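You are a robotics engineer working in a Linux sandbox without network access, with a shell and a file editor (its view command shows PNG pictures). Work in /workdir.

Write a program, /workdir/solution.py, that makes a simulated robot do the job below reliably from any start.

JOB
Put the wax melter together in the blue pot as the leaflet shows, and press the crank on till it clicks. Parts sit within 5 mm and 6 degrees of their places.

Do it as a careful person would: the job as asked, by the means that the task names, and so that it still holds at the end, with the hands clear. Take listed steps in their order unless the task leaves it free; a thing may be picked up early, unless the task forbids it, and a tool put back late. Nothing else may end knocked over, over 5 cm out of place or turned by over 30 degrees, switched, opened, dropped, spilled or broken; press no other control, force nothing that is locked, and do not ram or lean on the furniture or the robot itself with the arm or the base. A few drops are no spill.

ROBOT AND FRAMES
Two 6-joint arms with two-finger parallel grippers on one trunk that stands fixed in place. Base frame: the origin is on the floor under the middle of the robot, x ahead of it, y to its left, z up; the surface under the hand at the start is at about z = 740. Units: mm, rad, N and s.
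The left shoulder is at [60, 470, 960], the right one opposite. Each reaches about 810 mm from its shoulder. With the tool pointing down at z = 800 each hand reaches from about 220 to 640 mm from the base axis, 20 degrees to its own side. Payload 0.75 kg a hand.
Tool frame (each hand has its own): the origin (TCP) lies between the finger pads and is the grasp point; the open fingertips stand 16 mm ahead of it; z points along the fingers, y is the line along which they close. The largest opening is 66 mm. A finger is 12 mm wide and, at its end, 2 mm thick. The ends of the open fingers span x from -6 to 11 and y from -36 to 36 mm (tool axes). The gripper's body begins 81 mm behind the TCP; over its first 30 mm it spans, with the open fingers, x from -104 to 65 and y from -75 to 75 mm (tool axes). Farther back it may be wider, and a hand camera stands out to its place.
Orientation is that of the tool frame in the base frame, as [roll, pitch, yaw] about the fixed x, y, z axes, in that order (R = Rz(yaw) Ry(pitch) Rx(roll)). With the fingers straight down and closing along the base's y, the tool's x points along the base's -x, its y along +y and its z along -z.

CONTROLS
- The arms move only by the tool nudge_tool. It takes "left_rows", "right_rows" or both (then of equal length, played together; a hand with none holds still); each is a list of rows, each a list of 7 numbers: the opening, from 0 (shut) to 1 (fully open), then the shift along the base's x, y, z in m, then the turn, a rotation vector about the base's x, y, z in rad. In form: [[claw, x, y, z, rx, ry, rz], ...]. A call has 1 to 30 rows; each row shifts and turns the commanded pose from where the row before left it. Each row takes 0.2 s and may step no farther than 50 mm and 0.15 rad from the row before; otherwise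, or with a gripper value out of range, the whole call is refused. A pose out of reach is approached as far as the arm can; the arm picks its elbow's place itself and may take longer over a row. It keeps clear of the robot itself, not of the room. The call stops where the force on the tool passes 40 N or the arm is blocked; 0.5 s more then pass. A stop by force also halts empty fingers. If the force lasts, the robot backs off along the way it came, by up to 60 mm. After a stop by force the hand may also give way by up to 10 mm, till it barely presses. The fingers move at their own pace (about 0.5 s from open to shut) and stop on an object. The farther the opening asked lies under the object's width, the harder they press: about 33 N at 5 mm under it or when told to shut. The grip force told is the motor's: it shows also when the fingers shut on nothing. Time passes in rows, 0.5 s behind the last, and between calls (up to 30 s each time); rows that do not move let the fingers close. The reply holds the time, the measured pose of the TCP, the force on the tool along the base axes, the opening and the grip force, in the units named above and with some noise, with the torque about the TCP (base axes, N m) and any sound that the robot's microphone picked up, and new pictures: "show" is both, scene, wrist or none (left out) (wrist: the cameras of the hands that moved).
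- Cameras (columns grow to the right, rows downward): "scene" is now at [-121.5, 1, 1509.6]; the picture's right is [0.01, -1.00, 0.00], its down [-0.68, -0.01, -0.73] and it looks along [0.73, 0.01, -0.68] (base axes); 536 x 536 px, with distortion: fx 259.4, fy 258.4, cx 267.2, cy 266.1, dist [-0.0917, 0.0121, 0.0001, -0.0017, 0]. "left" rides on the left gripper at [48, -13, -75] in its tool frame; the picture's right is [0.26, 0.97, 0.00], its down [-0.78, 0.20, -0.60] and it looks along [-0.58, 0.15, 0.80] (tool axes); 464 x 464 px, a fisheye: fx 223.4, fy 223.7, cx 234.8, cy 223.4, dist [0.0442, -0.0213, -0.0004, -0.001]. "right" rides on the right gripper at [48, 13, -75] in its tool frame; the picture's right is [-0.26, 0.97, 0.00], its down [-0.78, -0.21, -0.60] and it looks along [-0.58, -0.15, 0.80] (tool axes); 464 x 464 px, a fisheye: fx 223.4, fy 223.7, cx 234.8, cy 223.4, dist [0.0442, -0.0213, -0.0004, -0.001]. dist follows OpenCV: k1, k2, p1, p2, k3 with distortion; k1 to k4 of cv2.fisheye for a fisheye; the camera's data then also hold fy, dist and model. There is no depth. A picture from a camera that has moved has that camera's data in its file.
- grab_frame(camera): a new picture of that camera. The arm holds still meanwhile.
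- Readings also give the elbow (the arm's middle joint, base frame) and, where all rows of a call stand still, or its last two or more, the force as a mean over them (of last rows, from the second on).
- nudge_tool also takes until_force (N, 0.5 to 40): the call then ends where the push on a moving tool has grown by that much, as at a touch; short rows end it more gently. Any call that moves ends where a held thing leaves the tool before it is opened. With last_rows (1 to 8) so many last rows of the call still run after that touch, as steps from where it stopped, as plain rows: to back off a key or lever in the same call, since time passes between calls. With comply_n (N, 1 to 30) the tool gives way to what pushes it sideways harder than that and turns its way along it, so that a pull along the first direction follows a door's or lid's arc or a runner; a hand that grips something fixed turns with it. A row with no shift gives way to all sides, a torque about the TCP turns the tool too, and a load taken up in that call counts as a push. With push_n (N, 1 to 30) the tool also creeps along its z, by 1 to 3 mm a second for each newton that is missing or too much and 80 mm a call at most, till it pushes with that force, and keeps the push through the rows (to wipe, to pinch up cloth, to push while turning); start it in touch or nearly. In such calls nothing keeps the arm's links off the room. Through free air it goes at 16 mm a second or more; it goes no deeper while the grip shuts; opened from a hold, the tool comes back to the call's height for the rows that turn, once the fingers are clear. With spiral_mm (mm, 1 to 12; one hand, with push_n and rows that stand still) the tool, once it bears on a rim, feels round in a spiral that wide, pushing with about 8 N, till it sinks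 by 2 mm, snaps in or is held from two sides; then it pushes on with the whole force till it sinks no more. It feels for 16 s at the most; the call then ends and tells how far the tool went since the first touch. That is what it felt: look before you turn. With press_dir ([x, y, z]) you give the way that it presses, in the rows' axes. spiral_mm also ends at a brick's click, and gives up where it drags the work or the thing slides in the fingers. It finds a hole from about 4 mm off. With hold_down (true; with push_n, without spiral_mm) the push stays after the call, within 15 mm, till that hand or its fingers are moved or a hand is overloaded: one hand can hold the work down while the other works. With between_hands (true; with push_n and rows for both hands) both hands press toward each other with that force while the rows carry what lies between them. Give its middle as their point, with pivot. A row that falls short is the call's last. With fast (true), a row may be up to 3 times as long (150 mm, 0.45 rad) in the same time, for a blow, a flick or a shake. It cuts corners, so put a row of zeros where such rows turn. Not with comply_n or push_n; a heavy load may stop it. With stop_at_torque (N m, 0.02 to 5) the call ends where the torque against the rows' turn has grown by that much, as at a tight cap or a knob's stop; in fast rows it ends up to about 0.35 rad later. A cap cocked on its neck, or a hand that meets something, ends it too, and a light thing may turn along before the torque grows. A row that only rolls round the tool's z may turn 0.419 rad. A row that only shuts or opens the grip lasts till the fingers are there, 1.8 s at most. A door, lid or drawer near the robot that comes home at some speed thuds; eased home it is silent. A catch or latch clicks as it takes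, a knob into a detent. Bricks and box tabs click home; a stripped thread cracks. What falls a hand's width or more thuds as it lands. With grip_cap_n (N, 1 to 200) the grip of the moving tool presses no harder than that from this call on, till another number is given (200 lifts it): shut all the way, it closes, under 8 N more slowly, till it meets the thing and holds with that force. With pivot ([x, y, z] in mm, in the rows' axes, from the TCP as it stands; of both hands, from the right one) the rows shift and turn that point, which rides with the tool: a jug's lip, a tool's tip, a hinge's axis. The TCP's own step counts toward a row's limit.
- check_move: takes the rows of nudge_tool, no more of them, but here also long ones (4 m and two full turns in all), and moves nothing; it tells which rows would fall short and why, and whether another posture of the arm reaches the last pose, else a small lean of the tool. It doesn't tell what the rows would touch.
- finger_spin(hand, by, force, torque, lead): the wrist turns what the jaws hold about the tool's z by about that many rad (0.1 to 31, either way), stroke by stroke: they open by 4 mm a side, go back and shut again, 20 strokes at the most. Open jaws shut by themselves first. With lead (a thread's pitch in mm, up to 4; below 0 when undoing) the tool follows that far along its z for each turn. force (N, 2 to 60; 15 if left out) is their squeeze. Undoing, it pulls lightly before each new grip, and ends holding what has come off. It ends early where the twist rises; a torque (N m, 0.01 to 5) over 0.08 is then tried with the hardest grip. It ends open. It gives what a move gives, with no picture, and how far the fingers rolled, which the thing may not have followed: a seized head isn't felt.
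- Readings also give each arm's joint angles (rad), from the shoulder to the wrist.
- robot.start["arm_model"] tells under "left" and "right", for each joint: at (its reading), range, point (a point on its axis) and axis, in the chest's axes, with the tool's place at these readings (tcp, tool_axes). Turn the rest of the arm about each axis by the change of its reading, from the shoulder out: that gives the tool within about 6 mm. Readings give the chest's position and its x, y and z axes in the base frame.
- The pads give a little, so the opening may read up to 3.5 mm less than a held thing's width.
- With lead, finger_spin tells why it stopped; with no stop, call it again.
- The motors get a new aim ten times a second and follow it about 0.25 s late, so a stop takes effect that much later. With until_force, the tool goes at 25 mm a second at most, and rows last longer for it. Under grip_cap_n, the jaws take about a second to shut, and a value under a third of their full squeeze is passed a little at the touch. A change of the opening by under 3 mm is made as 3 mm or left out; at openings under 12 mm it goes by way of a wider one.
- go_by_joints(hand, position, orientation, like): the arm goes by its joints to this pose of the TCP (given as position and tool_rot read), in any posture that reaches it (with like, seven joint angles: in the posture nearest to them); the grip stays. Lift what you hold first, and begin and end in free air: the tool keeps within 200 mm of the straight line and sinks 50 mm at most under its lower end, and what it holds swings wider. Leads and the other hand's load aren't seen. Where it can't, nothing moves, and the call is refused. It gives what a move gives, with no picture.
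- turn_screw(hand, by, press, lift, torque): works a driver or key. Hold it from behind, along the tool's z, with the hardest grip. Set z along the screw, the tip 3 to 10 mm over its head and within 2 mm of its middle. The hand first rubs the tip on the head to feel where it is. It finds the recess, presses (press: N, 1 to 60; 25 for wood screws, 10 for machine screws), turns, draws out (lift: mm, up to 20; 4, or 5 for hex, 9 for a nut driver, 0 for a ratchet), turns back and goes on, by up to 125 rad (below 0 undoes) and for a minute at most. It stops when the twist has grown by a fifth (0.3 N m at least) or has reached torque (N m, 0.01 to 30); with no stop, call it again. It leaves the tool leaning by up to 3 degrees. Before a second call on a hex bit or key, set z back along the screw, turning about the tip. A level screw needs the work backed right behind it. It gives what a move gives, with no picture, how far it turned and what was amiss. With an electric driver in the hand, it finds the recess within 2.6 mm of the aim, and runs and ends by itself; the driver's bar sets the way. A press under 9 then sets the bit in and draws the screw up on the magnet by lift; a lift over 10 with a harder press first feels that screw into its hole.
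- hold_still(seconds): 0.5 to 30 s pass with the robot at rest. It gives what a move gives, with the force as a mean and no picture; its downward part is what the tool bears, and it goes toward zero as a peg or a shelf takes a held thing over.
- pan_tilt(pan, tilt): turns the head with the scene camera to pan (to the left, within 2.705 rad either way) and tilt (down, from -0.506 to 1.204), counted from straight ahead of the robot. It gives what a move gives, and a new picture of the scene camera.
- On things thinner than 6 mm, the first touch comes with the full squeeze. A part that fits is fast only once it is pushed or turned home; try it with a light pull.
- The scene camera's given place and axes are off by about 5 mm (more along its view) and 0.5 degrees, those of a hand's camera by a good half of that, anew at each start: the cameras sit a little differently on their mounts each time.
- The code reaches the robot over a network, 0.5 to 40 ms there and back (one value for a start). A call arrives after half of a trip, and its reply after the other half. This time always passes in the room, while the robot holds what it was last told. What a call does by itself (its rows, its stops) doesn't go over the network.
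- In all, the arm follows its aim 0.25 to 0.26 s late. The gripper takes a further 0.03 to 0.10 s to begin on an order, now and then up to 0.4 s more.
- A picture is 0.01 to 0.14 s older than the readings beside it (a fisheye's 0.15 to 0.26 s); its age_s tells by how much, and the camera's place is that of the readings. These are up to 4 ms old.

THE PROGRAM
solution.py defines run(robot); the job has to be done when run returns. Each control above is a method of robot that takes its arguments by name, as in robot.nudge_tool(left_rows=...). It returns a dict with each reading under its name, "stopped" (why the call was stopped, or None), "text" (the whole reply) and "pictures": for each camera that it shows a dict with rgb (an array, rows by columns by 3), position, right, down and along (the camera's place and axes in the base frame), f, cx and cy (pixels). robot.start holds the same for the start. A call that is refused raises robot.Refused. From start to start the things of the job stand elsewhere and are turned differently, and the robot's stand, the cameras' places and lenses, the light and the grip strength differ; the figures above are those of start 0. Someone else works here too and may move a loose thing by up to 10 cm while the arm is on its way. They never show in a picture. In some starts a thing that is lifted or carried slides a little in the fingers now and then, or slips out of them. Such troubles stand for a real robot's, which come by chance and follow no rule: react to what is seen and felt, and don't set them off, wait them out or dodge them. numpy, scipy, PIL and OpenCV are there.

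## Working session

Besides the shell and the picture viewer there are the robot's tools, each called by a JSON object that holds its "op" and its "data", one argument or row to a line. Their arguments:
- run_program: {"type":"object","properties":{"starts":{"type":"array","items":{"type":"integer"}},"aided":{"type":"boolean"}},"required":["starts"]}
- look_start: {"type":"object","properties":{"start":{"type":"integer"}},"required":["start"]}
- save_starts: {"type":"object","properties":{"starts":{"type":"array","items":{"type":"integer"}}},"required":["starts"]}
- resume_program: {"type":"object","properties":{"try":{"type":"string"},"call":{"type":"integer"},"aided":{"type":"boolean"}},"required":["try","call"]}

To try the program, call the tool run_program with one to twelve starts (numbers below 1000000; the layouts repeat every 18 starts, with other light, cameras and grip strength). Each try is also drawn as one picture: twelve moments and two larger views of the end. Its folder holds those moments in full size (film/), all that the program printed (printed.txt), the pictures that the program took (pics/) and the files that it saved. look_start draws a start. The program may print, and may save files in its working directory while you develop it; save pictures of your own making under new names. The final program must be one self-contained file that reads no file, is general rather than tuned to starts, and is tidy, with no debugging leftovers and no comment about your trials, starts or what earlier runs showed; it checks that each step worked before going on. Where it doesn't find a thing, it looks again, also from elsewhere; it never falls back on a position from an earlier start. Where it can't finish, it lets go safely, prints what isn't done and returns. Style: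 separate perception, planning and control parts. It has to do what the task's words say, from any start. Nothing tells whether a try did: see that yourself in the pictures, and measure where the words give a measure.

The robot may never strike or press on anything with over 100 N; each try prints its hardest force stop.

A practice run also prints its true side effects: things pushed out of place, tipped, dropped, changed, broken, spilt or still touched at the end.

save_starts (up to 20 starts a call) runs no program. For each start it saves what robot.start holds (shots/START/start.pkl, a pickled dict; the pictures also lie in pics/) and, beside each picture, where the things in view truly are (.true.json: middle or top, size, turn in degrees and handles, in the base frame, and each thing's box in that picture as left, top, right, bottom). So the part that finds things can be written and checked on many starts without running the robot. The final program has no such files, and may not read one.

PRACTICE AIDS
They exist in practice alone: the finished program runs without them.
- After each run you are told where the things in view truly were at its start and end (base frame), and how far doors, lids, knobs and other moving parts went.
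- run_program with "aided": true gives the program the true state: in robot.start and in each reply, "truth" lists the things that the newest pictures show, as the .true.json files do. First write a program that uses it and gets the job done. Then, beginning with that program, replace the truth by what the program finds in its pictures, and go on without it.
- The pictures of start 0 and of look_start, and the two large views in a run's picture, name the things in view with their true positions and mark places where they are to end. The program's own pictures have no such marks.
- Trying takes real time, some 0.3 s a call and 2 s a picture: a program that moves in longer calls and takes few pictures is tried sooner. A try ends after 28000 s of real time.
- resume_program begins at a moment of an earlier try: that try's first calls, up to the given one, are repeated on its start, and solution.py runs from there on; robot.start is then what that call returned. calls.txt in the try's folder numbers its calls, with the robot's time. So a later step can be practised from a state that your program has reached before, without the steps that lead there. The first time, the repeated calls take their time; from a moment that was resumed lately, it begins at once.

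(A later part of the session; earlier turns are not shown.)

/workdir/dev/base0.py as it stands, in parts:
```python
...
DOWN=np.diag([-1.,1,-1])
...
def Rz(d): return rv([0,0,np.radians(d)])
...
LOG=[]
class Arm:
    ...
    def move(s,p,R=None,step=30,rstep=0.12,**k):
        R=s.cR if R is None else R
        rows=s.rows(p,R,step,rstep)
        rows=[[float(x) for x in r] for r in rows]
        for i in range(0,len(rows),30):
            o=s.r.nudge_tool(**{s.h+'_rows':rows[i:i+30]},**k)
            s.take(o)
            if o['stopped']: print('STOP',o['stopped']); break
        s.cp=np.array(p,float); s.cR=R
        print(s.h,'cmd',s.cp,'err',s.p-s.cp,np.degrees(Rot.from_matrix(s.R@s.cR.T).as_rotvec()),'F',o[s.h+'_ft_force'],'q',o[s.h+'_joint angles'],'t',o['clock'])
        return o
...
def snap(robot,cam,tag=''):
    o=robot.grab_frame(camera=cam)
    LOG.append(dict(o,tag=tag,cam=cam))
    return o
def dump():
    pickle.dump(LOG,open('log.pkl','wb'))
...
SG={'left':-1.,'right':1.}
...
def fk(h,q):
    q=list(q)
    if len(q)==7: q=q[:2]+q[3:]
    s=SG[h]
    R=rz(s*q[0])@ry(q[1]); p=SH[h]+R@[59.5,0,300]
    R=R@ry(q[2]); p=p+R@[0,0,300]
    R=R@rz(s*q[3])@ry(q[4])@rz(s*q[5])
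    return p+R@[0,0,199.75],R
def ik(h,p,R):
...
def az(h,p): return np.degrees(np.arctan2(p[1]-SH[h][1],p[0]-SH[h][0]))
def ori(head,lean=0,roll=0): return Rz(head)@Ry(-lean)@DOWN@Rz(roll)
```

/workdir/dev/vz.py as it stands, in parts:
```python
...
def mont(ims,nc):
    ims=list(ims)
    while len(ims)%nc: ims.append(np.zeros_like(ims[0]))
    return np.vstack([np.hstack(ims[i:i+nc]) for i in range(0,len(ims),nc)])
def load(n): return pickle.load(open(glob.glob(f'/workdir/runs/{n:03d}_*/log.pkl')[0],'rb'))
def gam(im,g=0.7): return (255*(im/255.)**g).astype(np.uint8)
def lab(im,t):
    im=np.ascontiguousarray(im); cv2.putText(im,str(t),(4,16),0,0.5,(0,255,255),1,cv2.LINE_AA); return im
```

View /workdir/m0.png

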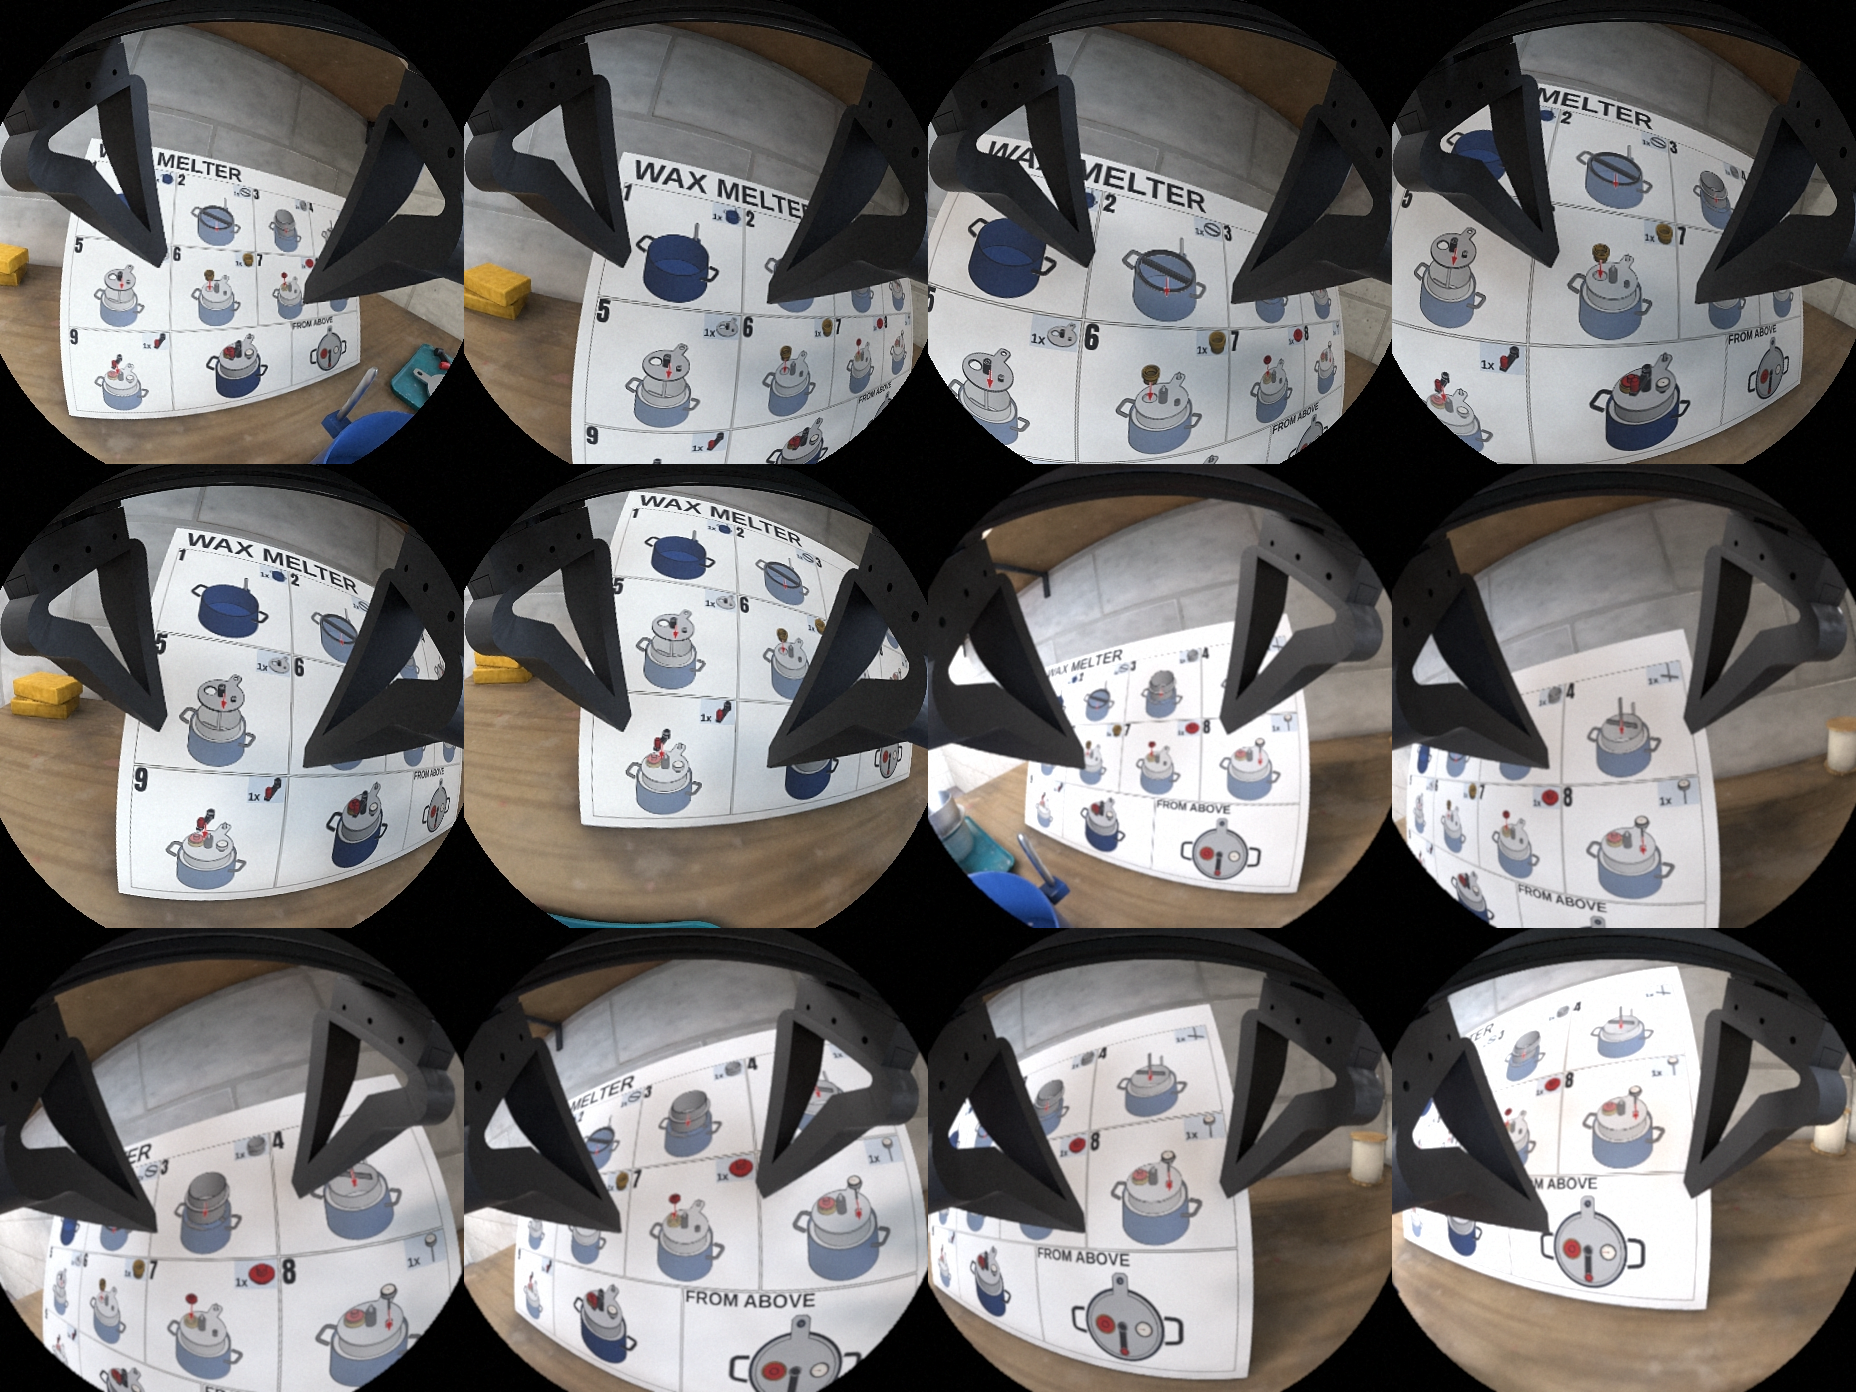

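```bash
cd /workdir/dev; python3 -c "
from vz import *
im=cv2.imread('../m0.png')
c=[(1165,280),(205,1210),(1622,740),(220,720),(1610,290),(680,1240),(1155,1200),(205,850),(1645,398),(1125,1315),(662,772),(1590,1243)]
cv2.imwrite('../m1.png',mont([cv2.resize(im[y-55:y+55,x-55:x+55],None,fx=4,fy=4,interpolation=cv2.INTER_LANCZOS4) for x,y in c],4))
"
```

```text
(no output)
```

View /workdir/m1.png

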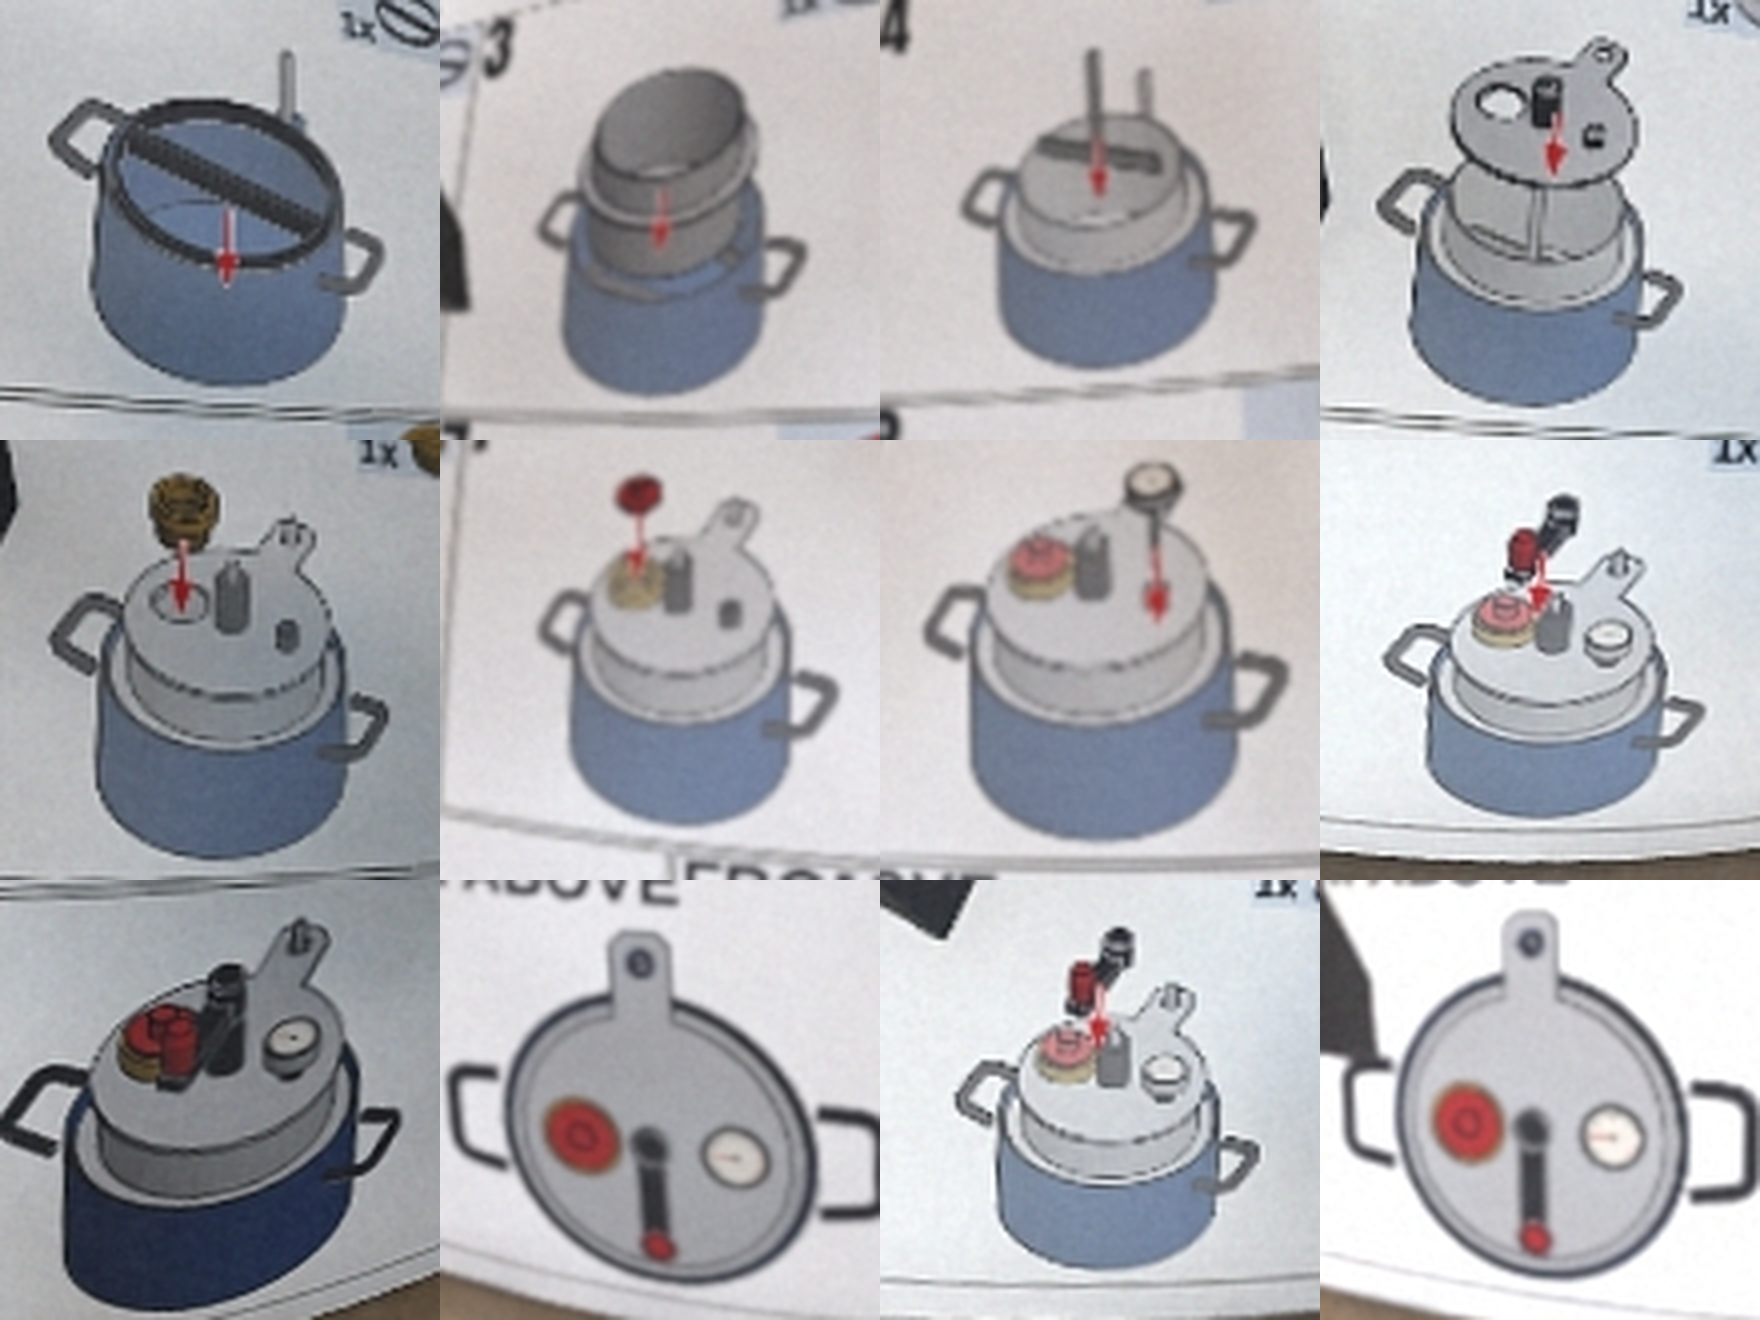

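```bash
cd /workdir/dev; python3 -c "
from vz import *
ims=[]
for i in range(18):
    s=pickle.load(open(f'../shots/{i}/start.pkl','rb'))
    r=[]
    for h in ('left','right','scene'):
        g=cv2.cvtColor(s['pictures'][h]['rgb'],cv2.COLOR_RGB2GRAY).astype(np.float32)
        n=np.median(np.abs(cv2.filter2D(g,-1,np.array([[1,-2,1],[-2,4,-2],[1,-2,1]])))[100:350,100:350])/6/.675
        G=lambda s_: np.percentile(np.hypot(*np.gradient(cv2.GaussianBlur(g,(0,0),s_)))[60:400,60:400],99.5)
        r+= [g[100:350,100:350].mean(),n,G(0.5)/G(2)]
    c=s['pictures']['right']
    print(i,np.array(r),c['f'],c['cx'],c['cy'],c['dist'])
    ims.append(lab(s['pictures']['right']['rgb'][40:300,50:350,::-1],i))
cv2.imwrite('../m0.png',mont(ims,6))
"
```

```text
0 [ 93.35   0.99   2.09 112.47   0.99   1.94 107.86   0.74   2.45] 223.4 234.8 223.4 [ 0.04 -0.02 -0.   -0.  ]
1 [105.1    0.49   2.11 133.01   0.74   1.79 105.71   1.23   2.28] 223.4 234.8 223.4 [ 0.04 -0.02 -0.   -0.  ]
2 [127.47   0.49   1.92 116.13   0.49   1.69 126.78   0.99   2.27] 223.4 234.8 223.4 [ 0.04 -0.02 -0.   -0.  ]
3 [120.73   0.49   2.18 108.1    0.74   2.47  74.58   0.49   2.19] 223.4 234.8 223.4 [ 0.04 -0.02 -0.   -0.  ]
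4 [ 84.84   0.99   2.2   83.04   0.49   2.05 101.14   0.99   2.61] 223.4 234.8 223.4 [ 0.04 -0.02 -0.   -0.  ]
5 [99.99  0.99  2.01 78.19  0.74  1.83 97.99  0.99  2.56] 223.4 234.8 223.4 [ 0.04 -0.02 -0.   -0.  ]
6 [114.74   0.99   2.09  91.24   0.74   2.31  91.95   1.48   2.83] 223.4 234.8 223.4 [ 0.04 -0.02 -0.   -0.  ]
7 [139.14   1.23   2.59 132.27   0.74   1.86 141.01   1.23   2.41] 223.4 234.8 223.4 [ 0.04 -0.02 -0.   -0.  ]
8 [110.55   0.99   2.25 127.2    0.74   2.33 122.32   0.99   2.6 ] 223.4 234.8 223.4 [ 0.04 -0.02 -0.   -0.  ]
9 [107.2    0.74   1.9   81.11   0.74   2.34  83.6    1.23   2.18] 223.4 234.8 223.4 [ 0.04 -0.02 -0.   -0.  ]
10 [125.6    0.74   2.65 118.83   0.74   2.1  108.34   0.99   2.62] 223.4 234.8 223.4 [ 0.04 -0.02 -0.   -0.  ]
11 [126.37   0.49   2.08  90.08   0.49   2.5   99.46   0.74   2.48] 223.4 234.8 223.4 [ 0.04 -0.02 -0.   -0.  ]
12 [110.06   0.49   1.83 111.65   1.23   2.53 126.53   0.74   2.61] 223.4 234.8 223.4 [ 0.04 -0.02 -0.   -0.  ]
13 [114.74   0.74   2.4  121.86   0.49   1.73  98.83   0.99   2.46] 223.4 234.8 223.4 [ 0.04 -0.02 -0.   -0.  ]
14 [124.89   0.74   2.33 122.03   0.49   2.22 101.92   1.23   2.68] 223.4 234.8 223.4 [ 0.04 -0.02 -0.   -0.  ]
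15 [106.59   0.74   2.71  79.95   0.74   1.66 102.51   0.99   2.71] 223.4 234.8 223.4 [ 0.04 -0.02 -0.   -0.  ]
16 [92.09  0.74  1.84 98.95  0.74  2.28 92.7   0.74  2.29] 223.4 234.8 223.4 [ 0.04 -0.02 -0.   -0.  ]
17 [112.78   0.99   1.98  94.98   0.99   2.09  92.44   0.49   2.32] 223.4 234.8 223.4 [ 0.04 -0.02 -0.   -0.  ]
```

View /workdir/m0.png

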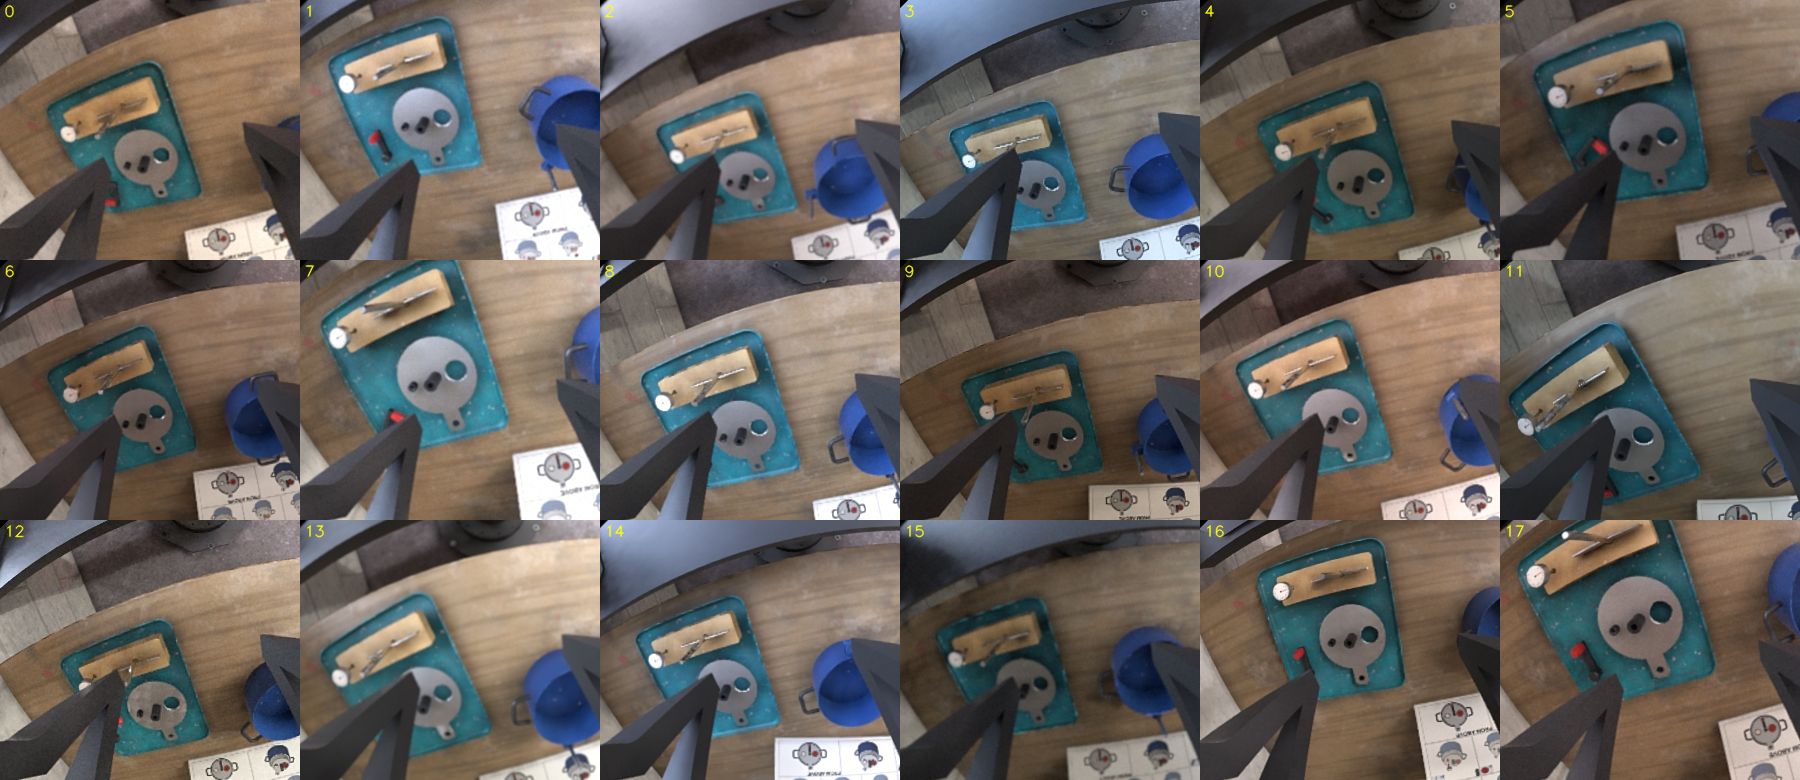

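```bash
cd /workdir; cat >> dev/base0.py <<'EOF'
def hand_points():
    P=[]
    for t in np.linspace(0,1,10):
        for sy in(-1,1):
            for x in(-6-14*t,11+9*t):
                for y in (33,34+20*t,36+39*t): P.append([x,sy*y,16-97*t])
    for x in np.linspace(-104,65,9):
        for y in np.linspace(-75,75,9):
            if abs(x)<45 or abs(y)<40:
                for z in (-81,-111): P.append([x,y,z])
    for y in (-28,0,28): P+= [[35,y,-58],[65,y,-65]]
    for z in (-140,-170,-200):
        for x in (-40,40):
            for y in (-40,40): P.append([x,y,z])
    return np.array(P)
HP=hand_points()
def clear(p,R,truth):
    P=np.array(p)+HP@R.T; m=P[:,2].min()-753
    for t in truth:
        if 'tray' in t['name']: continue
        Q=(P-t['centre'])@Rz(t['yaw']); s=np.array(t['size'])/2
        if t['name']=='crank': s=np.array([40,40,20])
        d=np.linalg.norm(np.maximum(np.abs(Q)-s,0),axis=1).min(); m=min(m,d)
    return m
def okq(q): return q is not None and q[2]>0.45 and -1.8<q[4]<2.15 and abs(q[5])<3.0 and q[1]<1.2 and abs(q[3])<1.6
def orbit(robot,A,T,truth,views,tag,zs=960):
    for hd,lean,up in views:
        R=ori(az(A.h,T)+hd,lean)
        view=R@np.array([-0.58,0.15*-SG[A.h],0.8])
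        for d in range(up,200,5):
            p=np.array(T)-view*d
            if clear(p,R,truth)>18: break
        else: continue
        p1=np.array([p[0],p[1],max(zs,p[2])])
        if not(okq(ik(A.h,p,R)) and okq(ik(A.h,p1,R))): continue
        if min(clear(p+(p1-p)*t,R,truth) for t in np.linspace(0,1,10))<15: continue
        A.move([A.cp[0],A.cp[1],max(zs,A.cp[2])],step=45)
        q0=ik(A.h,A.cp,A.cR); q1=ik(A.h,p1,R)
        n=int(np.abs(q1-q0).max()/1.2)+1
        for i in range(1,n+1): A.move(*fk(A.h,q0+(q1-q0)*i/n),step=45,rstep=0.145)
        A.move(p,R)
        o=robot.hold_still(seconds=0.5)
        snap(robot,A.h,tag); LOG[-1]['read']=o; LOG[-1]['cmd']=(A.cp,A.cR)
    A.move([A.cp[0],A.cp[1],max(zs,A.cp[2])],step=45)
EOF
cat > dev/e2.py <<'EOF'
def run(robot):
    L=Arm(robot,'left'); R=Arm(robot,'right')
    truth=robot.start['truth']; T={t['name']:t for t in truth}
    R.move([330,-400,1080],DOWN); L.move([330,400,1080],DOWN)
    snap(robot,'scene','scene')
    right=T['crank']['tilt']>45
    V=[(0,0,20),(0,-35,20),(0,35,20),(70,0,20),(140,0,20),(-70,0,20),(-140,0,20),(50,30,20),(-50,30,20),(150,-36,20),(150,-36,90),(0,0,90)]
    A=R if right else L
    for n in (['melter lid','crank','dial thermometer','stirrer','stirrer block','water pot'] if right else ['trivet','stopper','wax pot','wax strainer','water pot']):
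        c=np.array(T[n]['centre']); 
        if n in('stirrer','dial thermometer','wax pot'): c[2]=T[n]['foot_top_z'][1]-10
        orbit(robot,A,c,truth,V,n)
    dump()
EOF
sed -i "s/^        print(s.h,'cmd'/        if VERB: print(s.h,'cmd'/; s/^LOG=\[\]/LOG=[]; VERB=False/" dev/base0.py
cat dev/base0.py dev/e2.py > solution.py
```

```text
(no output)
```

{"op": "run_program", "data": {
  "starts": [3,10],
  "aided": true
}}

```text
start 3: the program ran to its end; ended at 429 s after 378 calls; force stops 0; side effects: none; picture: runs/004_start3/film.png
truly, at the start (base frame, mm): water pot middle [478.0, -15.0, 807.0], turned 67.0 degrees; trivet middle [370.0, 259.0, 751.0], turned -96.0 degrees; wax pot middle [513.0, 309.0, 791.0], turned -96.0 degrees; stirrer middle [343.0, -265.0, 820.0], turned -93.0 degrees; melter lid middle [481.0, -282.0, 766.0], turned -93.0 degrees; wax strainer middle [488.0, 199.0, 760.0], turned 138.0 degrees; stopper middle [366.0, 370.0, 755.0], turned -96.0 degrees; dial thermometer middle [339.0, -356.0, 784.0], turned -93.0 degrees; crank middle [465.0, -377.0, 753.0], turned -130.0 degrees; pot tray middle [442.0, 280.0, 746.0], turned -96.0 degrees; stirrer block middle [342.0, -295.0, 760.0], turned -93.0 degrees; lid tray middle [436.0, -315.0, 746.0], turned -93.0 degrees
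truly, at the end (base frame, mm): water pot middle [478.0, -15.0, 807.0], turned 67.0 degrees; trivet middle [370.0, 259.0, 751.0], turned -96.0 degrees; wax pot middle [513.0, 309.0, 791.0], turned -96.0 degrees; stirrer middle [343.0, -265.0, 820.0], turned -93.0 degrees; melter lid middle [481.0, -282.0, 766.0], turned -93.0 degrees; wax strainer middle [488.0, 199.0, 760.0], turned 138.0 degrees; stopper middle [366.0, 370.0, 755.0], turned -96.0 degrees; dial thermometer middle [339.0, -356.0, 784.0], turned -93.0 degrees; crank middle [465.0, -377.0, 753.0], turned -130.0 degrees; stirrer block middle [342.0, -295.0, 760.0], turned -93.0 degrees; lid tray middle [436.0, -315.0, 746.0], turned -93.0 degrees; melter leaflet middle [764.0, 20.0, 873.0], turned -87.0 degrees; pot tray middle [442.0, 280.0, 746.0], turned -96.0 degrees

start 10: the program ran to its end; ended at 332 s after 280 calls; force stops 0; side effects: none; picture: runs/004_start10/film.png
truly, at the start (base frame, mm): water pot middle [495.0, -13.0, 807.0], turned 129.0 degrees; trivet middle [378.0, 242.0, 751.0], turned -90.0 degrees; wax pot middle [516.0, 306.0, 791.0], turned -90.0 degrees; stirrer middle [326.0, -268.0, 820.0], turned -90.0 degrees; melter lid middle [465.0, -278.0, 766.0], turned -90.0 degrees; wax strainer middle [493.0, 195.0, 760.0], turned -142.0 degrees; stopper middle [363.0, 352.0, 755.0], turned -90.0 degrees; dial thermometer middle [327.0, -359.0, 784.0], turned -90.0 degrees; crank middle [480.0, -388.0, 762.0], turned -90.0 degrees; stirrer block middle [326.0, -298.0, 760.0], turned -90.0 degrees; pot tray middle [448.0, 270.0, 746.0], turned -90.0 degrees; lid tray middle [421.0, -313.0, 746.0], turned -90.0 degrees
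truly, at the end (base frame, mm): water pot middle [495.0, -13.0, 807.0], turned 129.0 degrees; trivet middle [378.0, 242.0, 751.0], turned -90.0 degrees; wax pot middle [516.0, 306.0, 791.0], turned -90.0 degrees; stirrer middle [326.0, -268.0, 820.0], turned -90.0 degrees; melter lid middle [465.0, -278.0, 766.0], turned -90.0 degrees; wax strainer middle [493.0, 195.0, 760.0], turned -142.0 degrees; stopper middle [363.0, 352.0, 755.0], turned -90.0 degrees; dial thermometer middle [327.0, -359.0, 784.0], turned -90.0 degrees; crank middle [480.0, -388.0, 762.0], turned -90.0 degrees; melter leaflet middle [792.0, -45.0, 873.0], turned -87.0 degrees; stirrer block middle [326.0, -298.0, 760.0], turned -90.0 degrees; pot tray middle [448.0, 270.0, 746.0], turned -90.0 degrees; lid tray middle [421.0, -313.0, 746.0], turned -90.0 degrees
```

```bash
cd /workdir/dev; sed -i "s|^def load(n): .*|def load(n,s='*'): return pickle.load(open(glob.glob(f'/workdir/runs/{n:03d}_start{s}/log.pkl')[0],'rb'))|" vz.py; python3 -c "
from vz import *
L=load(4,3)
print([(i,o['tag']) for i,o in enumerate(L)])
f=lambda L,tags:[lab(cv2.resize(gam(o['pictures'][o['cam']]['rgb'][::-1,::-1,::-1][120:380,100:360]),None,fx=1.25,fy=1.25,interpolation=cv2.INTER_CUBIC),i) for i,o in enumerate(L) if o['tag'] in tags]
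cv2.imwrite('../m0.png',mont(f(L,['melter lid','crank']),6))
cv2.imwrite('../m1.png',mont(f(L,['dial thermometer','stirrer','stirrer block']),6))
L=load(4,10)
print([(i,o['tag']) for i,o in enumerate(L)])
cv2.imwrite('../m2.png',mont(f(L,['stopper','wax strainer','wax pot']),6))
"
```

```text
[(0, 'scene'), (1, 'melter lid'), (2, 'melter lid'), (3, 'melter lid'), (4, 'melter lid'), (5, 'melter lid'), (6, 'melter lid'), (7, 'melter lid'), (8, 'melter lid'), (9, 'melter lid'), (10, 'crank'), (11, 'crank'), (12, 'crank'), (13, 'crank'), (14, 'crank'), (15, 'crank'), (16, 'crank'), (17, 'crank'), (18, 'crank'), (19, 'crank'), (20, 'dial thermometer'), (21, 'dial thermometer'), (22, 'dial thermometer'), (23, 'dial thermometer'), (24, 'dial thermometer'), (25, 'dial thermometer'), (26, 'dial thermometer'), (27, 'dial thermometer'), (28, 'dial thermometer'), (29, 'dial thermometer'), (30, 'dial thermometer'), (31, 'stirrer'), (32, 'stirrer'), (33, 'stirrer'), (34, 'stirrer'), (35, 'stirrer'), (36, 'stirrer'), (37, 'stirrer'), (38, 'stirrer'), (39, 'stirrer'), (40, 'stirrer'), (41, 'stirrer'), (42, 'stirrer'), (43, 'stirrer block'), (44, 'stirrer block'), (45, 'stirrer block'), (46, 'stirrer block'), (47, 'stirrer block'), (48, 'stirrer block'), (49, 'stirrer block'), (50, 'stirrer block'), (51, 'stirrer block'), (52, 'stirrer block'), (53, 'stirrer block'), (54, 'water pot'), (55, 'water pot'), (56, 'water pot'), (57, 'water pot'), (58, 'water pot'), (59, 'water pot'), (60, 'water pot')]
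[(0, 'scene'), (1, 'trivet'), (2, 'trivet'), (3, 'trivet'), (4, 'trivet'), (5, 'trivet'), (6, 'trivet'), (7, 'trivet'), (8, 'trivet'), (9, 'trivet'), (10, 'trivet'), (11, 'trivet'), (12, 'stopper'), (13, 'stopper'), (14, 'stopper'), (15, 'stopper'), (16, 'stopper'), (17, 'stopper'), (18, 'stopper'), (19, 'stopper'), (20, 'stopper'), (21, 'stopper'), (22, 'wax pot'), (23, 'wax pot'), (24, 'wax pot'), (25, 'wax pot'), (26, 'wax pot'), (27, 'wax pot'), (28, 'wax pot'), (29, 'wax pot'), (30, 'wax pot'), (31, 'wax pot'), (32, 'wax pot'), (33, 'wax strainer'), (34, 'wax strainer'), (35, 'wax strainer'), (36, 'wax strainer'), (37, 'wax strainer'), (38, 'wax strainer'), (39, 'wax strainer'), (40, 'water pot'), (41, 'water pot'), (42, 'water pot'), (43, 'water pot'), (44, 'water pot')]
```

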